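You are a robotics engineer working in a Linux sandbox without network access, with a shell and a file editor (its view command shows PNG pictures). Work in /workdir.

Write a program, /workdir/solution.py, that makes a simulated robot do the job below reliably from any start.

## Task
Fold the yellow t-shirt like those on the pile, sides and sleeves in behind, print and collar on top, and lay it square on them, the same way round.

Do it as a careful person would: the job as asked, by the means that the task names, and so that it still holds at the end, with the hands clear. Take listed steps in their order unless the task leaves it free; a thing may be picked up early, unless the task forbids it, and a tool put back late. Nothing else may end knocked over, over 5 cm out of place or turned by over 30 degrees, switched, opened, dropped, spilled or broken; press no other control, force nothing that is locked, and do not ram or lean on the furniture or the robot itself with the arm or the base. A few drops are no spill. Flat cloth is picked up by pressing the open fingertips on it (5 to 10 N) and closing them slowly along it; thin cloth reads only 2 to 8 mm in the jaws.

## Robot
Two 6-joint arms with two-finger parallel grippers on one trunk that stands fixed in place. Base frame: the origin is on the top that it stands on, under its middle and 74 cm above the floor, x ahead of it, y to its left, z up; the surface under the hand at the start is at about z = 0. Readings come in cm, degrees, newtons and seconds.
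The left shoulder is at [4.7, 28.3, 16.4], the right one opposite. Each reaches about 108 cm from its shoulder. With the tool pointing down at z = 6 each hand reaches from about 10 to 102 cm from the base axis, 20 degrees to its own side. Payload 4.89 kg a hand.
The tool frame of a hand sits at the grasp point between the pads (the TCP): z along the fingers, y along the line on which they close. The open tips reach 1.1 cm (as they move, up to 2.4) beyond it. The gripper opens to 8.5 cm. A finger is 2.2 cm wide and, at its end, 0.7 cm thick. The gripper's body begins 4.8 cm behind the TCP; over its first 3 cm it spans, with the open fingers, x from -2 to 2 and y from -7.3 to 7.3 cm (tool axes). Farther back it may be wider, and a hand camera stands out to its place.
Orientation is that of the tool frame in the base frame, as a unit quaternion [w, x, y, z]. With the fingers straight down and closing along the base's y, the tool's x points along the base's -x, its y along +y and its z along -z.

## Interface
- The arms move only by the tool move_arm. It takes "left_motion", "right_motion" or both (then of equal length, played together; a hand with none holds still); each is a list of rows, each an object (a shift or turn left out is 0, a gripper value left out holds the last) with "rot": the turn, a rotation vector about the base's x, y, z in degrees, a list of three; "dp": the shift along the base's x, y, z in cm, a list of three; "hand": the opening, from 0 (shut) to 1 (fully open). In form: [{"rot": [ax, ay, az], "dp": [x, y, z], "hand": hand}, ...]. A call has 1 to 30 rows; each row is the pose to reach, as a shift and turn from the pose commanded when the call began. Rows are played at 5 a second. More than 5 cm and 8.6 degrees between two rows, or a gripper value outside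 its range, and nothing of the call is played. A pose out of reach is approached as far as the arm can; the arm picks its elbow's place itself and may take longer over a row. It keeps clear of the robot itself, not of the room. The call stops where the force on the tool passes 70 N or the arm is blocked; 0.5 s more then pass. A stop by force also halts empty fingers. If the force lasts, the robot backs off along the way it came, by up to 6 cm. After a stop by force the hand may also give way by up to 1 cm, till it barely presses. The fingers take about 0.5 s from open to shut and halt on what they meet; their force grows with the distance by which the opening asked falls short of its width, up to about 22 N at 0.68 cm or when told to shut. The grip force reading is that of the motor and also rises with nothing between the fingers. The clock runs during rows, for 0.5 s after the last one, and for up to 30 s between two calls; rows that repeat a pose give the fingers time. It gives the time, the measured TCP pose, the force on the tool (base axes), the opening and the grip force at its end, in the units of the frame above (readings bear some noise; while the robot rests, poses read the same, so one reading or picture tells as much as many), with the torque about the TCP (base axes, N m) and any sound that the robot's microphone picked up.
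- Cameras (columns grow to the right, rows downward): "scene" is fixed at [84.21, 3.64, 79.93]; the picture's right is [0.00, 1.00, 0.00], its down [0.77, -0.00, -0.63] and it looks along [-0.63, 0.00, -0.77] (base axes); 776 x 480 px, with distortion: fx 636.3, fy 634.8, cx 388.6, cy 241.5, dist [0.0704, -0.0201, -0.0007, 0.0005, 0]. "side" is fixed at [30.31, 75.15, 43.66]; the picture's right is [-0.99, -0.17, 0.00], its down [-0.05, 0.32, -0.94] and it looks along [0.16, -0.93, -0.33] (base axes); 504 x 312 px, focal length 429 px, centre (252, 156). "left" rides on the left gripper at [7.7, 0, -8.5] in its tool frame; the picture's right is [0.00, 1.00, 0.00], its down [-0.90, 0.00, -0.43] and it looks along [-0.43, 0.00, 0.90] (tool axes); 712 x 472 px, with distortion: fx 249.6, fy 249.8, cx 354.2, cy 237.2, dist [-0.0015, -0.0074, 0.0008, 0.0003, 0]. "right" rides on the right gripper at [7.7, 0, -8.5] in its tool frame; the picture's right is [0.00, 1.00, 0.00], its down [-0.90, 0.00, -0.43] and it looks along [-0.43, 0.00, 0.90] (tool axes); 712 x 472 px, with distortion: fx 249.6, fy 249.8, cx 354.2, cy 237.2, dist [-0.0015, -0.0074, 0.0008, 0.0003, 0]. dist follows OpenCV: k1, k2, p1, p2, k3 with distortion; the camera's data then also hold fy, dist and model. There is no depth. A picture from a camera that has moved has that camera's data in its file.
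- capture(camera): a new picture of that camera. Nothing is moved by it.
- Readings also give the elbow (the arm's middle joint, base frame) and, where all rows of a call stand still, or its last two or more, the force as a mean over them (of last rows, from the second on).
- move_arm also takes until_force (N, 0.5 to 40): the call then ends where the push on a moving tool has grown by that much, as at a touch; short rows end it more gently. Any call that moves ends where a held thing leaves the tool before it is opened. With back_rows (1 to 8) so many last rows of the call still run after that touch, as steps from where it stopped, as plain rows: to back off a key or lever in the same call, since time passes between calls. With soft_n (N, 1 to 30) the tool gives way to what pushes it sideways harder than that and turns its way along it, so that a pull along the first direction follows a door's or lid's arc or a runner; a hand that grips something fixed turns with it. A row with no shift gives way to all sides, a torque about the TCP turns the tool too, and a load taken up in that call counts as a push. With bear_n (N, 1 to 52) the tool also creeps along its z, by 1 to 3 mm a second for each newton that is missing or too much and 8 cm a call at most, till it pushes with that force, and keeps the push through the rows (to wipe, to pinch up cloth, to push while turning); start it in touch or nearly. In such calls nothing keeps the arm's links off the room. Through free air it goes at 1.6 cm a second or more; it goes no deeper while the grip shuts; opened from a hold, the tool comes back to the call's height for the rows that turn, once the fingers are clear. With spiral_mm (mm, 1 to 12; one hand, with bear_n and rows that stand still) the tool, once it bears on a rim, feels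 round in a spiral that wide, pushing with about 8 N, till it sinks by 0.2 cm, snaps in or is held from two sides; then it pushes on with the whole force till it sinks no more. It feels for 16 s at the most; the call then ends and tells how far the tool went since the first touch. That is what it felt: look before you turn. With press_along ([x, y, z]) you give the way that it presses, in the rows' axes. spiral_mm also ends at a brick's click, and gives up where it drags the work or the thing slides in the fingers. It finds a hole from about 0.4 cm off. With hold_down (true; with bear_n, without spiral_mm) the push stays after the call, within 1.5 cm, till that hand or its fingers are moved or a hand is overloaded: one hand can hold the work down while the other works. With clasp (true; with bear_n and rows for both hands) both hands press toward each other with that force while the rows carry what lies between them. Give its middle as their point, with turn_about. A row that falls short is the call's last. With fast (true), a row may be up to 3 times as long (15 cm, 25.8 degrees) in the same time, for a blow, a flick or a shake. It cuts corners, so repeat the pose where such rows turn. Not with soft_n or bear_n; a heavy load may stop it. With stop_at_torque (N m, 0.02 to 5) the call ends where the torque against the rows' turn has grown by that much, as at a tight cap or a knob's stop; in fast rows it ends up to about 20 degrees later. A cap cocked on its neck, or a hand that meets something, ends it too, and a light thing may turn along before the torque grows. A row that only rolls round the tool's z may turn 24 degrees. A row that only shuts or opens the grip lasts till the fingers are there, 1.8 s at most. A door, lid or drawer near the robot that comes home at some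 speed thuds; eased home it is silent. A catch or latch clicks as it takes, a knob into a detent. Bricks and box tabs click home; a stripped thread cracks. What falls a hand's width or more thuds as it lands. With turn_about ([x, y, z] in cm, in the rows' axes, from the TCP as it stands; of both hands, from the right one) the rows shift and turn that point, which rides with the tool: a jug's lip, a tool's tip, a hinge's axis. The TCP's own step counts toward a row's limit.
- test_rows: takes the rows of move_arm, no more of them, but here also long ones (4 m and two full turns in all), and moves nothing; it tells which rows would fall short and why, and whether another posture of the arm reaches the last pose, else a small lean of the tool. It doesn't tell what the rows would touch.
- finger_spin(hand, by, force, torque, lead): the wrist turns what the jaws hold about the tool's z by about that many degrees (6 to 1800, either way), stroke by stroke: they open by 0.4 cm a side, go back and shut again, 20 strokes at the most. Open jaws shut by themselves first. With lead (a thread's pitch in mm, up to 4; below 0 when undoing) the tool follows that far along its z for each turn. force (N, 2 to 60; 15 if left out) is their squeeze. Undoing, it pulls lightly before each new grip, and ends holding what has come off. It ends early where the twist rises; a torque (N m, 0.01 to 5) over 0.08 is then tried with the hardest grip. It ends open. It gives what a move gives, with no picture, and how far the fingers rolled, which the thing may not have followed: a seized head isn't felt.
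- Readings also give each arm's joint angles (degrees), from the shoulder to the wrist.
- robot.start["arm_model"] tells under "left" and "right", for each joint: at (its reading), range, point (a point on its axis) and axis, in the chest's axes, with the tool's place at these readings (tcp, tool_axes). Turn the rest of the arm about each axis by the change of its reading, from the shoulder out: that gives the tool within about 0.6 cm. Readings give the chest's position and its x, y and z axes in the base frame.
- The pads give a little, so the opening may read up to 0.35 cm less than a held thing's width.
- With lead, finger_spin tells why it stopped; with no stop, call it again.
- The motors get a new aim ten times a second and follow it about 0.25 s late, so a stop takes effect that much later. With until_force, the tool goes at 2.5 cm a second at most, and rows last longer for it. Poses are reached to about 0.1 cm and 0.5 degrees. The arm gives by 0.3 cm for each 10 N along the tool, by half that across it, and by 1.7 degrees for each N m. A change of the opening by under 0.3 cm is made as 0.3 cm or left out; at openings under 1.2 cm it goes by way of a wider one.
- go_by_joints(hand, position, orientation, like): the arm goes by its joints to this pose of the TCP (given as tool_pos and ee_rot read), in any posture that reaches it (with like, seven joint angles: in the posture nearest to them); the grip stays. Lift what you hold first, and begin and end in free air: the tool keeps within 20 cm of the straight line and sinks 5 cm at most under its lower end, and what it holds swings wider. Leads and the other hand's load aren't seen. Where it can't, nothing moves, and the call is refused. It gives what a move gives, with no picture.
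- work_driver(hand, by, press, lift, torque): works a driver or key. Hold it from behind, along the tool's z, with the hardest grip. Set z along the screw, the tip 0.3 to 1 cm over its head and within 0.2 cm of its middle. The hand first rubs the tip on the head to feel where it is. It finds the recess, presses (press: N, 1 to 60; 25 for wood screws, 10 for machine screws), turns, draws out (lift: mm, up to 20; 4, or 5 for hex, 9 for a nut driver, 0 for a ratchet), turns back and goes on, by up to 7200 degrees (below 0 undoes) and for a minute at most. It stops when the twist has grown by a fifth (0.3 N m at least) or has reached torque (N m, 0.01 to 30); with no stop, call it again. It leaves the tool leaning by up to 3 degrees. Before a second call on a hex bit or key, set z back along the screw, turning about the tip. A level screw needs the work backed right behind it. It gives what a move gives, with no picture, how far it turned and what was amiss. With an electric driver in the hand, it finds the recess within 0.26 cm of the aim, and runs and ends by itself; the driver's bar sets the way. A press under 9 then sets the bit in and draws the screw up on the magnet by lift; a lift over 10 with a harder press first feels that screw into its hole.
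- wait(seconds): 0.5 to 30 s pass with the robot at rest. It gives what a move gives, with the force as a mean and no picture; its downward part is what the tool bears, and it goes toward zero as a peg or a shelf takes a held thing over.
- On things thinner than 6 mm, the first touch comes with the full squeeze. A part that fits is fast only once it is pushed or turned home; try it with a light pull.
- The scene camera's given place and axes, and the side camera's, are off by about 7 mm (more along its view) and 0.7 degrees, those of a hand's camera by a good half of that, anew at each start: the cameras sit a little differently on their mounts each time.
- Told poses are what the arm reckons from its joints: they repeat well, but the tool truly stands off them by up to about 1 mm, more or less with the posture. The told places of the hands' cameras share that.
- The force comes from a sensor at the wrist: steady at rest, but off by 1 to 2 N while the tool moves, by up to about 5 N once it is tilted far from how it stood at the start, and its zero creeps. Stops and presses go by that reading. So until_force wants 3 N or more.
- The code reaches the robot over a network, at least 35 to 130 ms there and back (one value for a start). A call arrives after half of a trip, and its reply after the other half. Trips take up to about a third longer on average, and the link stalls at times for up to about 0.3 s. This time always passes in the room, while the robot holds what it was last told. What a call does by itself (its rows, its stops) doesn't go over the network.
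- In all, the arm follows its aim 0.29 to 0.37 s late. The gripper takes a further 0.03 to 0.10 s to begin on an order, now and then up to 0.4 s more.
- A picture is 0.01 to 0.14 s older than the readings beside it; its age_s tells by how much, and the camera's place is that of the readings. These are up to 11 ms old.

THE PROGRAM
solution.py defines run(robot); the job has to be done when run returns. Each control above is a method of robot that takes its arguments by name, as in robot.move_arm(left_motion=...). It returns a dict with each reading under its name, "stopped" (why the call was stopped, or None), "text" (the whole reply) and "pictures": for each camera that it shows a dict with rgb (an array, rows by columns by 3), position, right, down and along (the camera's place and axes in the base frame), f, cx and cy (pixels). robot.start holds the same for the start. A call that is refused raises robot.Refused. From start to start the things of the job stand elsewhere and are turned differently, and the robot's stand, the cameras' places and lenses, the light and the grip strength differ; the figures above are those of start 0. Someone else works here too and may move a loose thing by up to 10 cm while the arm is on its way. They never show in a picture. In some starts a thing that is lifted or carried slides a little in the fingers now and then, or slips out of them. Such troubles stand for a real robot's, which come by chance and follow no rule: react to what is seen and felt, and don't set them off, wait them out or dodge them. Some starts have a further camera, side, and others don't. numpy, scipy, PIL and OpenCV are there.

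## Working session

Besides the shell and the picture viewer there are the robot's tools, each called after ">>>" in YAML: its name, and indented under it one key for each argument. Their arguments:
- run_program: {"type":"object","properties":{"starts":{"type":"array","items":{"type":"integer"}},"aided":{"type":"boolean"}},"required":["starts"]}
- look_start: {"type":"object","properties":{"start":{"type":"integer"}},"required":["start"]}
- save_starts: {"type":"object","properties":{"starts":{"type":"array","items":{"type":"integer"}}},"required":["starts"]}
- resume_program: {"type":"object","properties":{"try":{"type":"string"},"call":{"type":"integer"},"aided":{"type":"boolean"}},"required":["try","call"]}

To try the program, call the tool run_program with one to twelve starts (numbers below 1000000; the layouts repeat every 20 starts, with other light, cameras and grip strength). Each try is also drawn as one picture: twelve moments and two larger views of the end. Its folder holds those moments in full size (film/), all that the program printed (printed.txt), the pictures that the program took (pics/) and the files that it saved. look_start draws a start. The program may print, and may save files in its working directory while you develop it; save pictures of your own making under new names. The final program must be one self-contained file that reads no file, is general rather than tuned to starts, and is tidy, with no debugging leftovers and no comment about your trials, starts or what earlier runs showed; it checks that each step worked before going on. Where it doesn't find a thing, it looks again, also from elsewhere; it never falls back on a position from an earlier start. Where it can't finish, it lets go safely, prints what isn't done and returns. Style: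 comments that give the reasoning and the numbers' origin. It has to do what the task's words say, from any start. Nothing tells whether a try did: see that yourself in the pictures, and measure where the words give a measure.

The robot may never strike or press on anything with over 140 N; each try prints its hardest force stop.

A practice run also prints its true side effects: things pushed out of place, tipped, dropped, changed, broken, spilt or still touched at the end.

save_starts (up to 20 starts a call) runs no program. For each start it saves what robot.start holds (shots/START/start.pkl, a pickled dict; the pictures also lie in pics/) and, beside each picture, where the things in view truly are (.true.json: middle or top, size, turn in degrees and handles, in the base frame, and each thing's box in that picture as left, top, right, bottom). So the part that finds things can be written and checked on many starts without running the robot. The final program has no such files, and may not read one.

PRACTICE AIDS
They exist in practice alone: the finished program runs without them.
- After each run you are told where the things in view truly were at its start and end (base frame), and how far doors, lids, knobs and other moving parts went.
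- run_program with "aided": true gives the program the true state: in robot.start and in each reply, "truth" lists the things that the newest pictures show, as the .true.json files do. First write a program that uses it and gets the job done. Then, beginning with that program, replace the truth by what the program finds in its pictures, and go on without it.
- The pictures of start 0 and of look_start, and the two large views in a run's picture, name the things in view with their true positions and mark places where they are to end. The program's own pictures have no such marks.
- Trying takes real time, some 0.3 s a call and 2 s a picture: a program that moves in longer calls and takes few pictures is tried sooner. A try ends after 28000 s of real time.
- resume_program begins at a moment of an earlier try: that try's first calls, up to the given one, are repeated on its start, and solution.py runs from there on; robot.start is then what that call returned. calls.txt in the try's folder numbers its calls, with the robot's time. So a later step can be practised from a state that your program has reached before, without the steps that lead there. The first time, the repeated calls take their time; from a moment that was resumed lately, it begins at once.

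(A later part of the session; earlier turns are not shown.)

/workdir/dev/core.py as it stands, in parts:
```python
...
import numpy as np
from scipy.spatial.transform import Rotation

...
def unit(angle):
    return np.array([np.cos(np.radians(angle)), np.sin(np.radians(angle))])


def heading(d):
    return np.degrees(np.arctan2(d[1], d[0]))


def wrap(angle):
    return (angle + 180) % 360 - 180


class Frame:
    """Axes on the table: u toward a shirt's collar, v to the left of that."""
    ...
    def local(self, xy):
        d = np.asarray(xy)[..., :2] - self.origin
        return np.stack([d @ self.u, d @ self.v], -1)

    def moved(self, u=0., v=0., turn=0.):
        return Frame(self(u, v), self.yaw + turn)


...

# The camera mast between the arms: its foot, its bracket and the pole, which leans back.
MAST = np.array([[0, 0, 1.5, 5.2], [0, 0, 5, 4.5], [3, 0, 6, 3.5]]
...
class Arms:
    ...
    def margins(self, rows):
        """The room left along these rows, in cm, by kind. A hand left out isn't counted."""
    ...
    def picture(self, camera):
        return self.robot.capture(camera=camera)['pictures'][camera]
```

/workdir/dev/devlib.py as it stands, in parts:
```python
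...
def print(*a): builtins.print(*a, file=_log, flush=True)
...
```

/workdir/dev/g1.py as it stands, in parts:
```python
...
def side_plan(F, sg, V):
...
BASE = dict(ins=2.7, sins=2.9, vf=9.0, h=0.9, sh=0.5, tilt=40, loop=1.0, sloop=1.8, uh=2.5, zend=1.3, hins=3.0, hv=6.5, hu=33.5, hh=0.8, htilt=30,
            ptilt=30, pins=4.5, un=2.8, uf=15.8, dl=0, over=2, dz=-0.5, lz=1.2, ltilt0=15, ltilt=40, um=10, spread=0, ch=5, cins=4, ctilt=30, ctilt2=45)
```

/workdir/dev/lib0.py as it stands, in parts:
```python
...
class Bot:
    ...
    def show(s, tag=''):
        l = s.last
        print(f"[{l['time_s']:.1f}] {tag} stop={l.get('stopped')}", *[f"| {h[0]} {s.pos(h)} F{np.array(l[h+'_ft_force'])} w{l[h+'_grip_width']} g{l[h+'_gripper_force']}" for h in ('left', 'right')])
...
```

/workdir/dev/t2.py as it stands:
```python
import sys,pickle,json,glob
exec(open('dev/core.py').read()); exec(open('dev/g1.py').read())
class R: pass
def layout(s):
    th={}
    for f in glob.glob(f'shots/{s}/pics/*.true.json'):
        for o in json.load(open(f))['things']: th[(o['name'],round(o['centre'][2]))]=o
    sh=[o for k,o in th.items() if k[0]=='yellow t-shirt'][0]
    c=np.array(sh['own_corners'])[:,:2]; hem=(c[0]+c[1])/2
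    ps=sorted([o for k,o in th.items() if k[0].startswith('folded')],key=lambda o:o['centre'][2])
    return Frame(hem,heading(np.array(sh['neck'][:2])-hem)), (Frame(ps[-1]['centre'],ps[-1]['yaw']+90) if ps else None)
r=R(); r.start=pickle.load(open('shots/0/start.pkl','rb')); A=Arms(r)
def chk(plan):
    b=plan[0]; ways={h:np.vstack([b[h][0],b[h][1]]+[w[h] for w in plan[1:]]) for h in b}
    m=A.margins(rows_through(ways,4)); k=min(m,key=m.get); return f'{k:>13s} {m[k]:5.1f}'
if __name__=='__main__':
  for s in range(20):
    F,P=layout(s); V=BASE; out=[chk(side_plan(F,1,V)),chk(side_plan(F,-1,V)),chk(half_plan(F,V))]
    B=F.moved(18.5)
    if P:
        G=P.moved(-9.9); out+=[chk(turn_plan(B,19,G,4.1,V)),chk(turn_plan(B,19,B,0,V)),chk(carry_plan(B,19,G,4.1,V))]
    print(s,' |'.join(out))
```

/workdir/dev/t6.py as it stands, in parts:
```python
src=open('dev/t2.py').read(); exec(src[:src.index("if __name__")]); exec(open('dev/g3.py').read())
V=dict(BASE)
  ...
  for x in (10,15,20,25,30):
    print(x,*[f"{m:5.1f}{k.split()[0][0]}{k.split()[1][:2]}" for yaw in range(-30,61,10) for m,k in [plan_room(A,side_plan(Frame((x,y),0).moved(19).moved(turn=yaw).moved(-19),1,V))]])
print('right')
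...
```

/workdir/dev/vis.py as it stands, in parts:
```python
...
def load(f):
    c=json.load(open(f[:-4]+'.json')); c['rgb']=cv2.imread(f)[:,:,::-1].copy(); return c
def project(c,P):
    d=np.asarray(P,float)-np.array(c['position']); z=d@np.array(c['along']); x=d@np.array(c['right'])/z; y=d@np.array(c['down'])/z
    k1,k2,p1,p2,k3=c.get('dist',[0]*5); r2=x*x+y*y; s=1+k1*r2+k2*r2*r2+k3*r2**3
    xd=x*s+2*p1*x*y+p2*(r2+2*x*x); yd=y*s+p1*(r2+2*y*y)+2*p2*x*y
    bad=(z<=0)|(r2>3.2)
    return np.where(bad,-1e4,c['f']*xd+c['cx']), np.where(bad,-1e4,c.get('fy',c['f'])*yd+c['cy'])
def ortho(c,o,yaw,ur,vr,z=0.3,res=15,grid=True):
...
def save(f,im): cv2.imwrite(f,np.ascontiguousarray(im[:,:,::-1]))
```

View /workdir/pics/m.png

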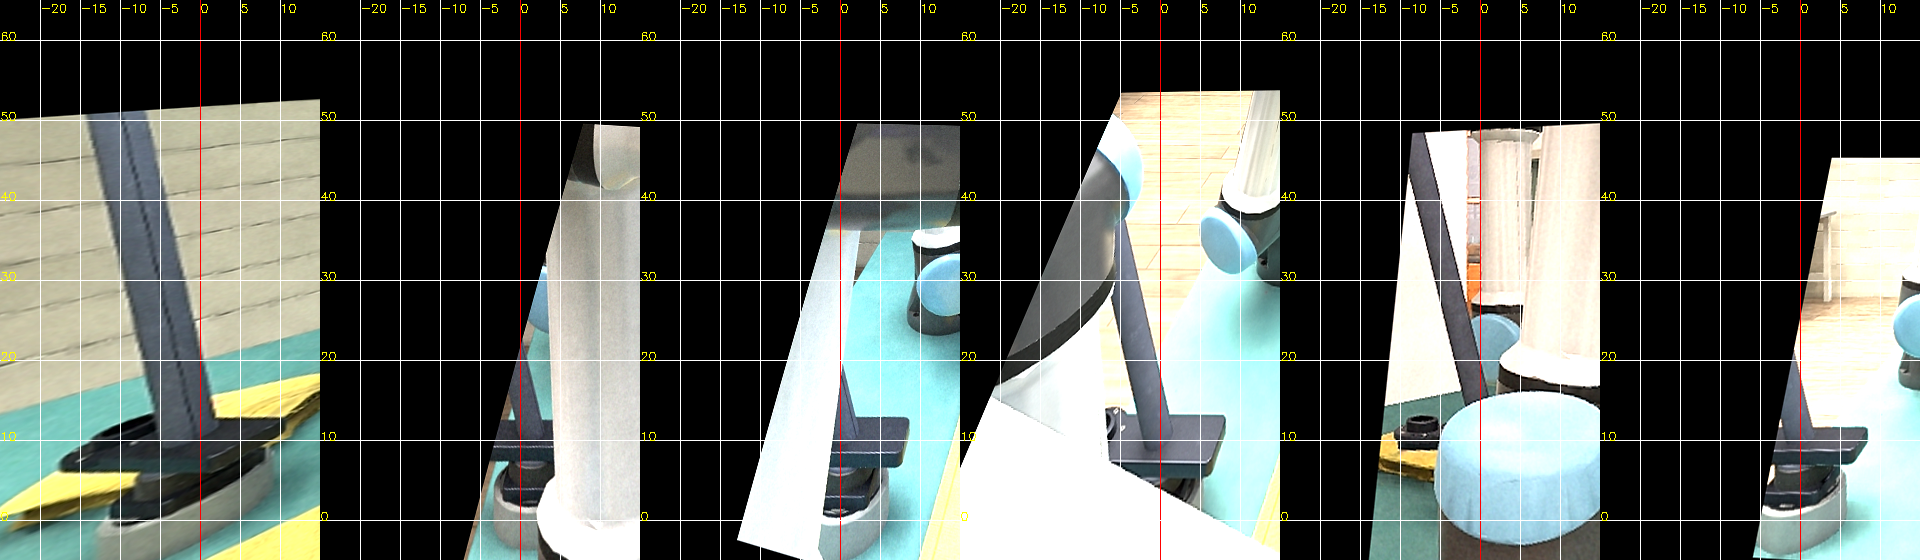

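```bash
cd /workdir; python3 - <<'E'
import sys,glob; sys.path.insert(0,'dev')
from vis import *
ims=[]
n=np.array([.7071,-.7071,0]); t=np.array([.7071,.7071,0])
for f,d in (('shots/4/pics/000_side.png',51),('shots/6/pics/000_scene.png',51)):
    c=load(f); res=5
    Z,T=np.meshgrid(np.arange(80,-10,-1/res),np.arange(100,-80,-1/res),indexing='ij')
    x,y=project(c,d*n+T[...,None]*t+Z[...,None]*[0,0,1]); im=cv2.remap(c['rgb'],x.astype('f4'),y.astype('f4'),cv2.INTER_CUBIC)
    im=np.clip(im*1.3,0,255).astype('u1')
    for z in range(0,80,10): cv2.line(im,(0,(80-z)*res),(900,(80-z)*res),(255,255,255),1); cv2.putText(im,str(z),(0,(80-z)*res),0,0.4,(255,255,0),1)
    ims.append(im)
a=np.hstack(ims); ims=[]
for s in (4,6):
  ims.append(ortho(load(f'shots/{s}/pics/000_scene.png'),[0,0],-45,(-45,60),(-70,110),z=0,res=5))
save('pics/m.png',np.vstack([a,np.hstack(ims)]))
E
```

```text
(no output)
```

View /workdir/pics/m.png

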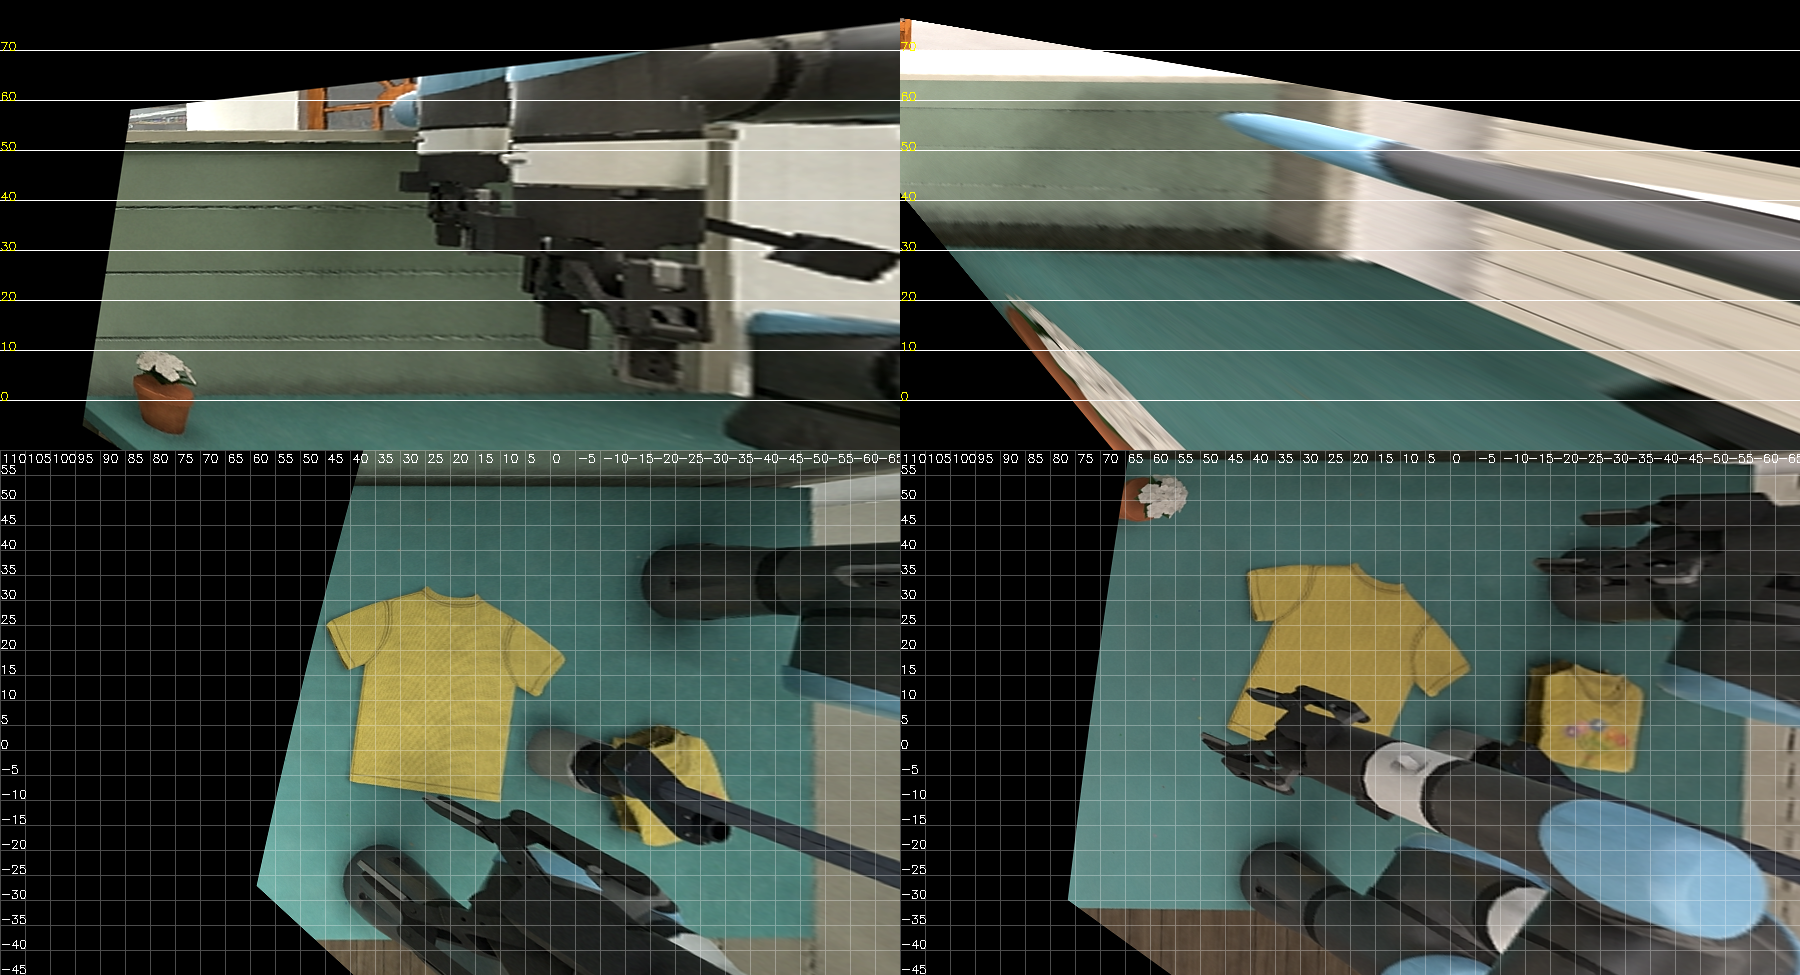

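```bash
cd /workdir; cat > dev/c2.py <<'E'
import sys,glob,pickle; sys.path.insert(0,'dev')
from vis import *
def chroma(c,P):
    x,y=project(c,P); ok=(x>2)&(y>2)&(x<c['rgb'].shape[1]-3)&(y<c['rgb'].shape[0]-3)
    im=cv2.GaussianBlur(c['rgb'],(0,0),1.5).astype(float); p=im[y[ok].astype(int),x[ok].astype(int)]; p=p[p.sum(1)>110]
    if len(p)<10: return np.full(4,np.nan)
    s=p.sum(1); return np.r_[np.median((p[:,1]-p[:,0])/s),np.median((p[:,2]-p[:,0])/s),np.median((p[:,2]-p[:,1])/s),np.median(s)/1000]
np.set_printoptions(precision=2,suppress=True,linewidth=200)
T=[];W=[]
for s in [0,1,2,3,5,7,8,9,10,11,12,13,14,15,16,17,18,19]+list(range(20,240,20)):
    st=pickle.load(open(f'shots/{s}/start.pkl','rb'))
    for h in ('left','right'):
        c=st['pictures'][h]; y0=c['position'][1]
        Y=np.linspace(-12,12,40)+y0*0.8
        T.append(chroma(c,np.c_[Y*0+66,Y,Y*0])); W.append(chroma(c,np.c_[Y*0+86,Y,Y*0]))
T,W=np.array(T),np.array(W)
print('G-R, B-R, B-G, sum')
for n,a in (('table',T),('wall',W)): print(n); print(np.nanpercentile(a,[0,5,50,95,100],axis=0))
E
python3 dev/c2.py
```

```text
G-R, B-R, B-G, sum
table
[[ 0.11  0.07 -0.05  0.21]
 [ 0.12  0.09 -0.04  0.23]
 [ 0.13  0.12 -0.01  0.29]
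 [ 0.15  0.14  0.    0.37]
 [ 0.15  0.16  0.03  0.46]]
wall
[[ 0.02 -0.05 -0.07  0.12]
 [ 0.02 -0.05 -0.07  0.15]
 [ 0.04 -0.01 -0.05  0.23]
 [ 0.07  0.02 -0.03  0.34]
 [ 0.07  0.04 -0.01  0.35]]
```

```bash
cd /workdir; cat > dev/see.py <<'E'


# ---------------------------------------------------------------- seeing

def pixels(picture, points):
    """Column and row of points in a picture; far outside it for those it can't show."""
    d = points - np.array(picture['position'])
    depth = np.maximum(d @ np.array(picture['along']), 1e-6)
    x, y = d @ np.array(picture['right']) / depth, d @ np.array(picture['down']) / depth
    r2 = x * x + y * y
    seen = r2 < 3.2      # beyond the picture's corners the lens formula folds back
    r2 = np.where(seen, r2, 0)
    k1, k2, p1, p2, k3 = picture.get('dist', [0] * 5)
    grow = 1 + k1 * r2 + k2 * r2 ** 2 + k3 * r2 ** 3
    column = picture['f'] * (x * grow + 2 * p1 * x * y + p2 * (r2 + 2 * x * x)) + picture['cx']
    row = picture.get('fy', picture['f']) * (y * grow + p1 * (r2 + 2 * y * y) + 2 * p2 * x * y) + picture['cy']
    return np.where(seen, column, -99).astype('f4'), np.where(seen, row, -99).astype('f4')


class TopView:
    """A picture laid onto a level plane, as a grid of yellow cloth and of teal table.

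    Colours are taken as shares of the brightness, so that shadows don't count. What is
    neither (an arm, the print, anything outside the picture) counts for nothing.
    """

    def __init__(self, picture, centre, reach, z, cell=0.2):
        self.cell = cell
        steps = np.arange(-reach, reach, cell)
        self.xy = np.dstack(np.meshgrid(centre[0] + steps, centre[1] + steps, indexing='ij'))
        places = pixels(picture, np.dstack([self.xy, np.full(self.xy.shape[:2], z)]))
        rgb = cv2.remap(cv2.GaussianBlur(picture['rgb'], (0, 0), 0.8), *places, cv2.INTER_LINEAR).astype('f4')
        self.lit = rgb.sum(2) > 100
        self.shares = rgb / (rgb.sum(2, keepdims=True) + 1)
        r, g, b = self.shares.transpose(2, 0, 1)
        self.cloth = self.lit & (r - b > 0.09) & (g - b > 0.11) & (g - r < 0.04)
        # g + b - 2r is 0.18 or more on the table and 0.11 at most on the grey-green wall.
        self.table = self.lit & (g + b - 2 * r > 0.145) & (b - r > 0.03) & (b - g < 0.06)
        self.vote = self.cloth.astype('f4') - self.table

    def sample(self, grid, xy):
        return ndimage.map_coordinates(grid, ((xy - self.xy[0, 0]) / self.cell).T, order=1)

    def patch(self, near):
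        """The patch of cloth nearest to a place, with its print filled in."""
        solid = ndimage.binary_fill_holes(ndimage.binary_closing(self.cloth, iterations=2))
        labels, _ = ndimage.label(ndimage.binary_opening(solid, iterations=2))
        large = (labels > 0) & (np.bincount(labels.ravel())[labels] * self.cell ** 2 > 60)
        if not large.any():
            return None
        return labels == labels[large][np.argmin(np.linalg.norm(self.xy[large] - near, axis=1))]


# The left half of the flat shirt's outline (u from the hem, v from the middle): hem,
# armpit, the sleeve's two corners, shoulder, collar. Measured in the hand pictures.
HALF_SHIRT = np.array([[0, 15.05], [23.4, 15.1], [21.6, 18.8], [30.3, 24.0], [36.2, 12.7], [39.5, 5.0], [38.5, 2.0]])
NECK = 38.5
MIDDLE = 20.     # u of the flat shirt's middle
FOLD = 8.7       # v of the side folds: the shirts on the pile are 18 wide, and a fold bulges


def outline(folded=()):
    """Points 1 cm apart round the shirt, and their outward directions; folded sides are cut off."""
    corners = np.vstack([HALF_SHIRT * [1, -1], HALF_SHIRT[::-1]])
    points = np.vstack([np.linspace(a, b, int(np.linalg.norm(b - a)), endpoint=False)
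                        for a, b in zip(corners, np.roll(corners, -1, 0))])
    along = np.roll(points, -1, 0) - np.roll(points, 1, 0)
    outward = along[:, ::-1] * [1, -1] / np.linalg.norm(along, axis=1)[:, None]
    keep = np.all([side * points[:, 1] < FOLD - 2 for side in folded] + [points[:, 0] > -1], axis=0)
    return points[keep], outward[keep]


def contrast(view, votes, frame, rim, width):
    """At each point of an outline: 1 with cloth inside and table outside, 0 where it isn't seen."""
    points, outward = rim
    inside, outside = (view.sample(votes, frame(*(points + s * width * outward).T)) for s in (-1, 1))
    return (inside - outside) / 2


def fit_outline(views, frame, rim, blurs=(2.5, 1., 0.3)):
    """Shifts and turns an outline till it lies on the cloth's edge, from coarse to fine."""
    def placed(x):
        return frame.moved(MIDDLE + x[0], x[1], 3 * x[2]).moved(-MIDDLE)

    for blur in blurs:
        votes = [cv2.GaussianBlur(view.vote, (0, 0), blur / view.cell) for view in views]
        best = minimize(lambda x: -sum(contrast(view, v, placed(x), rim, blur).sum() for view, v in zip(views, votes)),
                        np.zeros(3), method='Nelder-Mead',
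                        options={'initial_simplex': blur * np.eye(4, 3, -1), 'xatol': 0.02, 'fatol': 0.02})
        frame = placed(best.x)
    return frame


def agreement(views, frame, rim, slack=1.3):
    """The shares of an outline that the views confirm, and that they deny."""
    points, outward = rim
    confirmed = np.any([contrast(view, view.vote, frame, rim, slack) > 0.9 for view in views], axis=0)
    denied = np.any([(view.sample(view.vote, frame(*(points - slack * outward).T)) < -0.9)
                     | (view.sample(view.vote, frame(*(points + slack * outward).T)) > 0.9) for view in views], axis=0)
    return confirmed.mean(), (denied & ~confirmed).mean()


def search_shirt(views):
    """The place and turn at which the flat shirt's shape covers most cloth and least table."""
    votes = np.clip(sum(view.vote for view in views), -1, 1)
    cell = views[0].cell
    half = int(32 / cell)
    corners = np.vstack([HALF_SHIRT * [1, -1], HALF_SHIRT[::-1]]) - [MIDDLE, 0]
    best = (-np.inf, None)
    for yaw in range(-180, 180, 6):
        shape = np.zeros((2 * half + 1, 2 * half + 1), 'f4')
        cv2.fillPoly(shape, [np.int32(Frame((0, 0), yaw)(*corners.T)[:, ::-1] / cell + half + 0.5)], 1)
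        score = cv2.filter2D(votes, -1, shape, borderType=cv2.BORDER_CONSTANT)
        at = np.unravel_index(score.argmax(), score.shape)
        if score[at] > best[0]:
            best = (score[at], Frame(views[0].xy[at], yaw).moved(-MIDDLE))
    return best[1]


def find_wall(views):
    """The wall stands at the table's far edge: the line ahead with table before it and none behind."""
    table = np.any([ndimage.binary_opening(view.table, iterations=2) for view in views], axis=0)
    other = np.any([view.lit & ~view.table & ~view.cloth for view in views], axis=0) & ~table
    rim = views[0].xy[table & ndimage.binary_dilation(other, iterations=2)]
    best = (0, None)
    for angle in range(-75, 76):
        distance = np.percentile(views[0].xy[table] @ unit(angle), 99.8)
        support = np.sum(abs(rim @ unit(angle) - distance + 0.5) < 1.5) / distance ** 2
        if distance > 30 and support > best[0]:
            best = (support, (unit(angle), distance))
    return best[1]


class Box:
    """The rectangle of a folded shirt or a strip. Its frame lies in its middle."""

    def __init__(self, view, patch, yaw):
        # Four times the direction of an edge is the same for all four sides.
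        soft = cv2.GaussianBlur(patch.astype('f4'), (0, 0), 0.8 / view.cell)
        slope = np.gradient(soft, axis=0) + 1j * np.gradient(soft, axis=1)
        turn = np.degrees(np.angle(np.sum(slope ** 4 * np.exp(-4j * np.radians(yaw))))) / 4
        frame = Frame(view.xy[patch].mean(0), yaw + turn)
        points = frame.local(view.xy[patch])
        low, high = np.zeros(2), np.zeros(2)
        for axis in (0, 1):
            # Each side lies at the median of the ends of the middle slices.
            cuts = np.linspace(*np.percentile(points[:, 1 - axis], [12, 88]), 12)
            slices = [points[abs(points[:, 1 - axis] - cut) < 0.4, axis] for cut in cuts]
            low[axis], high[axis] = np.median([(s.min(), s.max()) for s in slices if len(s)], axis=0)
        self.frame = frame.moved(*(low + high) / 2)
        self.length, self.width = high - low
        beyond = np.maximum(low - points, points - high).max(1)
        self.stray = np.sort(beyond)[-int(0.5 / view.cell ** 2)]      # the outermost half cm2 is noise
        self.fill = np.sum(beyond <= 0) * view.cell ** 2 / (self.length * self.width)
        self.framed = np.mean(view.table[ndimage.binary_dilation(patch, iterations=5)
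                                         & ~ndimage.binary_dilation(patch, iterations=3)])
        # The print is what differs in colour from the rest.
        core = ndimage.binary_erosion(patch, iterations=5)
        odd = np.linalg.norm(view.shares - np.median(view.shares[patch], axis=0), axis=2) > 0.1
        odd = ndimage.binary_opening(core & odd & view.lit, iterations=2)
        self.print_area = odd.sum() * view.cell ** 2
        self.print_at = view.xy[odd].mean(0) if odd.any() else self.frame.origin

    def collar_yaw(self):
        """The flowers sit below the middle, so the collar lies the other way."""
        return self.frame.yaw + 90 * round(wrap(heading(self.frame.origin - self.print_at) - self.frame.yaw) / 90)
E
python3 - <<'E'
s=open('/workdir/dev/core.py').read()
s=s.replace("from scipy.spatial.transform import Rotation","from scipy import ndimage\nfrom scipy.optimize import minimize\nfrom scipy.spatial.transform import Rotation")
open('/workdir/dev/core.py','w').write(s)
E
cat > dev/t7.py <<'E'
src=open('dev/t2.py').read(); exec(src[:src.index("if __name__")]); exec(open('dev/see.py').read())
import time
np.set_printoptions(precision=1,suppress=True,linewidth=200)
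for s in list(range(20))+list(range(20,240,20)):
    st=pickle.load(open(f'shots/{s}/start.pkl','rb')); F,P=layout(s); t=time.time()
    views=[TopView(c,(30,0),80,0.3,0.8) for k,c in st['pictures'].items() if k!='side']
    G=search_shirt(views); G=fit_outline(views,G,outline(),(2.5,1.)); w=find_wall(views)
    print(s,F.local(G(20,0))-[20,0],round(wrap(G.yaw-F.yaw),1),np.round(agreement(views,G,outline(),2),2)*100,'wall',round(heading(w[0])),round(w[1]),round(time.time()-t,1))
E
python3 dev/t7.py
```

```text
0 [-0.   0.5] -1.4 [92.  1.] wall -1 82 0.3
1 [-0.8 -0.3] 0.2 [99.  0.] wall 0 83 0.2
2 [-0.  -0.1] -0.4 [95.  1.] wall 0 82 0.2
3 [-0.2 -1.3] -1.2 [61.  3.] wall 0 72 0.2
4 [-0.4  0.1] 0.4 [92.  1.] wall -45 53 0.2
5 [ 0.  -0.4] -0.1 [98.  1.] wall 0 82 0.2
6 [0.1 0. ] -0.1 [66.  0.] wall -45 58 0.2
7 [ 0.7 -0.2] 0.3 [74.  2.] wall 0 84 0.2
8 [0.6 0.1] -0.4 [97.  2.] wall -1 83 0.2
9 [ 0.4 -0.3] -0.2 [82.  1.] wall 1 73 0.2
10 [-0.1  0.6] -0.2 [80.  2.] wall 0 82 0.2
11 [ 0.5 -0.3] -0.0 [62.  7.] wall 0 77 0.2
12 [ 0.6 -0.2] 0.7 [95.  0.] wall 0 82 0.2
13 [ 0.1 -0.2] 0.4 [69.  1.] wall -10 89 0.2
14 [-0.2 -0.3] -0.5 [61.  8.] wall 0 77 0.2
15 [-0.3 -0.2] 0.4 [98.  2.] wall 0 82 0.2
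16 [-0.5 -1. ] -0.2 [86.  1.] wall 0 83 0.2
17 [-0.2 -0.5] 1.1 [99.  0.] wall 0 82 0.2
18 [0.  0.2] -0.2 [75.  1.] wall 75 64 0.2
19 [-0.3 -0.2] -0.8 [92.  1.] wall 0 82 0.2
20 [-0.  -0.6] 0.7 [86.  1.] wall 0 82 0.2
40 [-0.2  0. ] -0.2 [94.  0.] wall 0 82 0.2
60 [ 0.6 -0.2] -0.2 [96.  1.] wall 0 82 0.2
80 [-1.1 -1.5] -1.1 [52.  1.] wall 0 83 0.2
100 [ 0.8 -0.2] 0.1 [94.  1.] wall -1 84 0.2
120 [-0.  -0.3] -0.2 [95.  1.] wall 0 83 0.2
140 [-0.5 -0.3] -0.4 [77.  1.] wall 0 83 0.2
160 [ 0.  -1.5] 1.1 [95.  1.] wall 0 82 0.2
180 [-0.1 -0. ] -0.3 [98.  1.] wall 0 83 0.2
200 [-0.9 -0. ] -0.2 [76.  0.] wall 75 78 0.2
220 [0.5 0.6] -1.0 [90.  1.] wall 0 83 0.2
```

```bash
cd /workdir; python3 - <<'E'
s=open('dev/see.py').read()
s=s.replace("""    other = np.any([view.lit""","""    labels, _ = ndimage.label(table | np.any([view.cloth for view in views], axis=0))
    table &= labels == np.bincount(labels[table]).argmax()
    other = np.any([view.lit""").replace("range(-75, 76)","range(-60, 61)")
open('dev/see.py','w').write(s)
E
python3 dev/t7.py | awk '{print $1,$(NF-2),$(NF-1)}' | tr '\n' '|'; python3 - <<'E'
src=open('dev/t2.py').read(); exec(src[:src.index("if __name__")]); exec(open('dev/see.py').read())
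ims=[]
for s in (13,18,200,3,14,4):
    st=pickle.load(open(f'shots/{s}/start.pkl','rb'))
    views=[TopView(c,(30,0),80,0.3,0.8) for k,c in st['pictures'].items() if k!='side']
    ims.append(np.vstack([np.dstack([v.table*200+(v.lit&~v.table&~v.cloth)*60,v.table*200+v.cloth*200+(v.lit&~v.table&~v.cloth)*60,v.cloth*255+(v.lit&~v.table&~v.cloth)*60]).astype('u1')[::-1,::-1] for v in views]))
cv2.imwrite('pics/m.png',np.hstack(ims))
E
```

```text
0 0 82|1 0 83|2 0 82|3 0 72|4 -45 53|5 0 82|6 -45 58|7 0 84|8 -1 83|9 1 73|10 0 82|11 0 77|12 0 82|13 -10 89|14 0 77|15 0 82|16 0 83|17 0 82|18 0 78|19 0 82|20 0 82|40 0 82|60 0 82|80 0 83|100 -1 84|120 0 83|140 0 83|160 0 82|180 0 83|200 0 82|220 0 83|
```

View /workdir/pics/m.png

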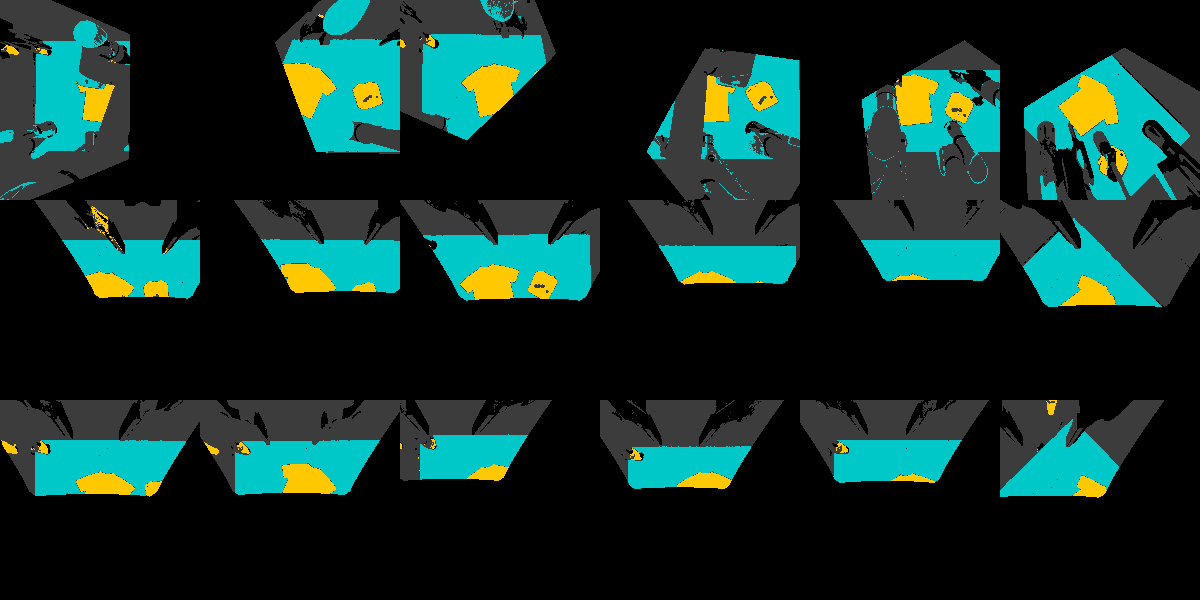

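```bash
cd /workdir; python3 - <<'E'
import glob,re,numpy as np
S={}
for f in sorted(glob.glob('runs/01[4567]_*/log.txt')):
    L=open(f).read().split('\n'); k=0; s3='S3' in L[0]
    for i,l in enumerate(L):
        if '] fold' in l and '] pinch' in L[i-1]:
            a=re.findall(r'w([0-9.]+)',L[i-1]); b=re.findall(r'w([0-9.]+)',l)
            if k<2 or not s3:
                for j,h in enumerate('lr'): S.setdefault((k,h),[]).append((float(a[j]),float(b[j])))
            k+=1
for k,v in S.items(): v=np.array(v); print(k,len(v),np.sort(v[:,0])[[0,1,2,len(v)//2,-1]],np.sort(v[:,1])[[0,1,2,len(v)//2,-1]])
E
cat runs/017_start60/calls.txt | head -12; grep -h "\[" runs/017_start160/log.txt | tail -9 | cut -c1-170; python3 - <<'E'
import pickle
st=pickle.load(open('/workdir/shots/0/start.pkl','rb')); print(st.keys()); print(st['arm_model']['right']['range'], st['pictures']['right'].keys())
E
```

```text
(0, 'l') 48 [0.21 0.21 0.23 0.37 0.6 ] [0.16 0.21 0.23 0.32 0.43]
(0, 'r') 48 [0.22 0.23 0.28 0.32 0.44] [0.22 0.22 0.23 0.31 0.41]
(1, 'l') 48 [0.18 0.23 0.23 0.35 0.44] [0.18 0.21 0.21 0.31 0.41]
(1, 'r') 48 [0.18 0.18 0.19 0.33 0.47] [0.15 0.15 0.18 0.3  0.41]
(2, 'l') 31 [0.29 0.32 0.32 0.44 0.77] [0.27 0.29 0.29 0.37 0.65]
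(2, 'r') 31 [0.32 0.35 0.36 0.48 0.68] [0.31 0.32 0.32 0.39 0.59]
1 4.0 s move_arm
2 5.1 s move_arm
3 6.6 s move_arm
4 9.3 s move_arm
5 12.8 s move_arm
6 15.6 s move_arm
7 19.7 s move_arm
8 20.8 s move_arm
9 22.4 s move_arm
10 25.1 s move_arm
11 28.6 s move_arm
12 31.3 s move_arm
[74.3] pinch | l [43.2  4.1  2.2 -5.7] F[ 1.3 -0.6  0.4] w5.51 g0.1 | r [ 41.7 -10.4   2.1  -5.9] F[ 1.2 -1.1  1.1] w5.55 g0.1
[75.8] pinch | l [43.2  4.2  1.1 -6.2] F[0.2 2.2 5.7] w5.59 g1.6 | r [ 41.7 -10.5   1.2  -5.9] F[ 0.2 -2.2  4.7] w5.59 g1.0
[78.5] pinch | l [43.   2.   0.6 -6.1] F[1.3 2.7 7.8] w0.7 g7.8 | r [41.9 -8.4  0.6 -6.3] F[ 1.  -3.6  7.3] w0.89 g17.9
[80.3] flat_carry | l [42.9  2.1  8.9 -5.9] F[ 0.8 -0.6 -0.6] w0.67 g5.7 | r [41.9 -8.3  8.9 -6. ] F[ 1.7 -1.5  0.3] w0.85 g16.3
[84.3] flat_carry | l [ 45.8 -27.9   5.4 -27.7] F[ 0.8 -0.2  2.4] w0.67 g6.3 | r [ 40.  -38.7   5.4 -28. ] F[ 2.1 -1.2  2.2] w0.85 g15.8
[87.1] let_go | l [ 47.8 -24.   13.  -28. ] F[ 0.   0.  -0.6] w2.81 g0.0 | r [ 37.9 -42.7  13.1 -28. ] F[ 0.4 -0.8  0.4] w2.81 g0.1
[90.1] travel | l [35.  15.  22.   0.2] F[ 0.2 -0.5  0.1] w3.07 g0.1 | r [ 46.4 -35.   19.9 -27.9] F[-0.2 -0.2  0.2] w8.51 g0.1
[94.1] travel | l [35.  15.  22.   0.1] F[ 0.4 -0.5 -0.1] w3.07 g0.1 | r [  50.7  -18.2    6.1 -118.1] F[-1.2  1.6  0.7] w8.51 g0.1
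   TRUTH end own [7.8 5.1 5.1] [ 7.4 -4.3  5. ] [0.4 3.8 6.2] [0.4 3.9 4.9] neck [ 8.3 -0.8  5.2] top 8.1 open 0.27
dict_keys(['stopped', 'text', 'time_s', 'left_tool_pos', 'left_ee_rot', 'left_ft_force', 'left_torque', 'left_grip_width', 'left_gripper_force', 'left_joint angles', 'left_elbow', 'right_tool_pos', 'right_ee_rot', 'right_ft_force', 'right_torque', 'right_grip_width', 'right_gripper_force', 'right_joint angles', 'right_elbow', 'chest position', 'chest axes', 'pictures', 'arm_model'])
[[-170.0, 170.0], [-95.0, 112.0], [0.0, 0.0], [2.0, 164.0], [-66.0, 273.0], [-170.0, 170.0], [-175.0, 175.0]] dict_keys(['position', 'right', 'down', 'along', 'f', 'cx', 'cy', 'fy', 'dist', 'model', 'age_s', 'rgb'])
```

```bash
cd /workdir; python3 - <<'E'
s=open('dev/core.py').read()
a=s.index("# The camera mast between"); b=s.index("HOVER = ")
s=s[:a]+'''# The camera mast between the arms, measured in the side pictures: its foot, the plate
# on that, and the pole, which leans back.
MAST = np.array([[0, 0, 1.5, 5.3], [0, 0, 5, 4.2]] + [[x, 0, 9.5, 3.2] for x in (-8.5, -5, -1.5, 2, 5.2)]
                + [[-0.24 * (z - 10), 0, z, 2.2] for z in range(13, 85, 3)])
'''+s[b:]
open('dev/core.py','w').write(s)
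s=open('dev/see.py').read()
s=s.replace("rgb.sum(2) > 100","rgb.sum(2) > 110").replace("& (g - r < 0.04)","& (abs(g - r + 0.07) < 0.12)")
open('dev/see.py','w').write(s)
E
cat > dev/t8.py <<'E'
src=open('dev/t2.py').read(); exec(src[:src.index("if __name__")]); exec(open('dev/g3.py').read())
def sp(F,sg,apart,tilt,fs=0,fh=0,pre=0):
    b,w=side_plan(F,sg,dict(BASE,tilt=tilt)); near='left' if sg>0 else 'right'; ways={}
    for h in b:
        W=np.vstack([b[h][0],w[h][1::2]]); t=np.linspace(0,1,len(W))
        if h==near: W[:,4:6]-=np.outer(np.maximum(t,pre),F.u)*apart; W[:,3]+=fs
        else: W[:,3]+=fh
        ways[h]=W
    m=A.margins(ways); k=min(m,key=m.get); return m[k],k
for name,wall in (('none',[]),('4',[(unit(-45),53)])):
  A.walls=wall
  for label,opts in (('nominal',[(0,40)]),('apart',[(0,40),(15,40)]),('apart+tilt',[(0,40),(15,40),(15,28),(0,28)]),):
    print(name,label,'rows y, columns yaw',list(range(-20,31,10)))
    for x in (18,24):
      for y in (-8,0,6,12,18):
        print(x,y,*[f"{m:5.1f}{k.split()[0][0]}{k.split()[1][:2]}" for yaw in range(-20,31,10) for F in [Frame((x+20,y),yaw).moved(-20)] for m,k in [min(max(sp(F,sg,*o) for o in opts) for sg in (1,-1))]])
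E
python3 dev/t8.py
```

```text
none nominal rows y, columns yaw [-20, -10, 0, 10, 20, 30]
18 -8  -0.9oar   1.0oar   0.1oar  -1.0oar  -2.3oar  -3.3oar
18 0  -1.6oar   0.0oar   1.2rma   0.0oar  -1.6oar  -2.6oar
18 6  -2.2oar  -0.8oar   1.0oar   0.7oar  -1.1oar  -2.4oar
18 12  -2.6oar  -3.5lre  -3.8lre  -1.5oar  -0.5oar  -2.1oar
18 18  -2.9low  -4.3lre  -7.0lre  -7.6lre  -5.7oar  -3.8oar
24 -8  -1.6oar   0.1oar  -0.1oar  -1.8oar  -2.6oar  -2.7oar
24 0  -2.2oar  -0.8oar   1.0oar  -0.8oar  -2.2oar  -2.6oar
24 6  -2.6oar  -1.5oar   0.1oar  -0.1oar  -1.8oar  -2.6oar
24 12  -2.6oar  -2.2oar  -0.8oar   0.5oar  -1.3oar  -2.5oar
24 18  -2.4oar  -2.6oar  -2.4lre  -2.6lre  -0.9oar  -2.2oar
none apart rows y, columns yaw [-20, -10, 0, 10, 20, 30]
18 -8   2.2rma   1.9oar   0.1oar  -1.0rre  -0.8rma  -0.8oar
18 0   0.0lma   1.8rma   1.2rma   1.8lma   0.0rma  -2.2rma
18 6  -1.7lma   0.2lma   1.7oar   1.7rma   2.3lma   0.5rma
18 12  -1.2lre  -3.5lre  -3.8lre  -1.5oar  -0.5oar   1.9oar
18 18  -2.9low  -4.3lre  -7.0lre  -7.6lre  -5.7oar  -3.8oar
24 -8   5.0oar   5.2oar   4.1rre   3.7rre   3.6oar  -0.0oar
24 0   4.3oar   5.7oar   7.2oar   5.7oar   4.3oar   1.9oar
24 6   3.8oar   5.0oar   5.9lre   6.4oar   4.8oar   3.5oar
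24 12   3.3oar   1.5lre   0.9lre   1.9oar   4.1oar   4.0oar
24 18   2.0oar  -0.2lre  -2.4lre  -2.6lre  -0.9oar   0.7oar
none apart+tilt rows y, columns yaw [-20, -10, 0, 10, 20, 30]
18 -8   3.1rma   1.9oar   0.1oar  -0.5rma  -0.8rma  -0.6oar
18 0   0.0lma   2.7lma   1.3lma   2.7rma   0.0rma  -2.2rma
18 6  -1.7lma   0.2lma   1.7oar   1.9lma   3.1rma   0.5rma
18 12   0.6lre  -0.2lma  -2.2oar  -1.5oar  -0.5oar   1.9oar
18 18  -1.2lre  -2.6lre  -3.5oar  -4.9oar  -5.7oar  -3.8oar
24 -8   6.0oar   5.2oar   4.9oar   5.2rma   3.9oar  -0.0oar
24 0   4.9lma   6.1oar   7.2oar   6.1oar   4.9rma   1.9oar
24 6   4.0lma   5.6oar   6.2oar   6.8oar   5.9oar   3.8oar
24 12   3.3oar   4.6lre   2.9oar   1.9oar   4.1oar   5.6oar
24 18   2.0oar   1.6lre   1.3lre  -1.2oar  -0.9oar   0.7oar
4 nominal rows y, columns yaw [-20, -10, 0, 10, 20, 30]
18 -8  -5.1rwa  -7.0rwa  -8.8rwa -10.8rwa -12.3rwa -13.1rwa
18 0  -2.8rwa  -4.5rwa  -6.4rwa  -8.1rwa  -9.3rwa  -9.9rwa
18 6  -2.2oar  -2.4rwa  -4.3rwa  -5.8rwa  -6.8rwa  -7.2rwa
18 12  -2.6oar  -3.5lre  -3.8lre  -3.2rwa  -4.0rwa  -4.3rwa
18 18  -2.9low  -4.3lre  -7.0lre  -7.6lre  -5.7oar  -3.8oar
24 -8  -9.2rwa -11.1rwa -13.1rwa -15.0rwa -16.4rwa -17.2rwa
24 0  -6.6rwa  -8.3rwa -10.3rwa -12.0rwa -13.2rwa -13.7rwa
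24 6  -4.3rwa  -6.0rwa  -8.0rwa  -9.5rwa -10.5rwa -10.9rwa
24 12  -2.6oar  -3.6rwa  -5.4rwa  -6.8rwa  -7.7rwa  -8.0rwa
24 18  -2.4oar  -2.6oar  -2.6rwa  -3.9rwa  -4.6rwa  -4.8rwa
4 apart rows y, columns yaw [-20, -10, 0, 10, 20, 30]
18 -8  -5.1rwa  -7.0rwa  -8.8rwa -10.8rwa -12.3rwa -13.1rwa
18 0  -2.8rwa  -4.5rwa  -6.4rwa  -8.1rwa  -9.3rwa  -9.9rwa
18 6  -1.7lma  -2.4rwa  -4.3rwa  -5.8rwa  -6.8rwa  -7.2rwa
18 12  -1.2lre  -3.5lre  -3.8lre  -3.2rwa  -4.0rwa  -4.3rwa
18 18  -2.9low  -4.3lre  -7.0lre  -7.6lre  -5.7oar  -3.8oar
24 -8  -9.2rwa -11.1rwa -13.1rwa -15.0rwa -16.4rwa -17.2rwa
24 0  -6.6rwa  -8.3rwa -10.3rwa -12.0rwa -13.2rwa -13.7rwa
24 6  -4.3rwa  -6.0rwa  -8.0rwa  -9.5rwa -10.5rwa -10.9rwa
24 12  -1.6rwa  -3.6rwa  -5.4rwa  -6.8rwa  -7.7rwa  -8.0rwa
24 18   1.3rwa  -0.8rwa  -2.6rwa  -3.9rwa  -4.6rwa  -4.8rwa
4 apart+tilt rows y, columns yaw [-20, -10, 0, 10, 20, 30]
18 -8  -4.9rwa  -6.9rwa  -8.8rwa -10.8rwa -12.3rwa -13.1rwa
18 0  -2.7rwa  -4.5rwa  -6.4rwa  -8.1rwa  -9.3rwa  -9.9rwa
18 6  -1.7lma  -2.4rwa  -4.3rwa  -5.8rwa  -6.8rwa  -7.2rwa
18 12   0.6lre  -0.2lma  -2.2oar  -3.2rwa  -4.0rwa  -4.3rwa
18 18  -1.2lre  -2.6lre  -3.5oar  -4.9oar  -5.7oar  -3.8oar
24 -8  -9.0rwa -11.0rwa -13.1rwa -15.0rwa -16.4rwa -17.2rwa
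24 0  -6.4rwa  -8.3rwa -10.3rwa -12.0rwa -13.2rwa -13.7rwa
24 6  -4.2rwa  -6.0rwa  -8.0rwa  -9.5rwa -10.5rwa -10.9rwa
24 12  -1.6rwa  -3.6rwa  -5.4rwa  -6.8rwa  -7.7rwa  -8.0rwa
24 18   1.3rwa  -0.8rwa  -2.6rwa  -3.9rwa  -4.6rwa  -4.8rwa
```

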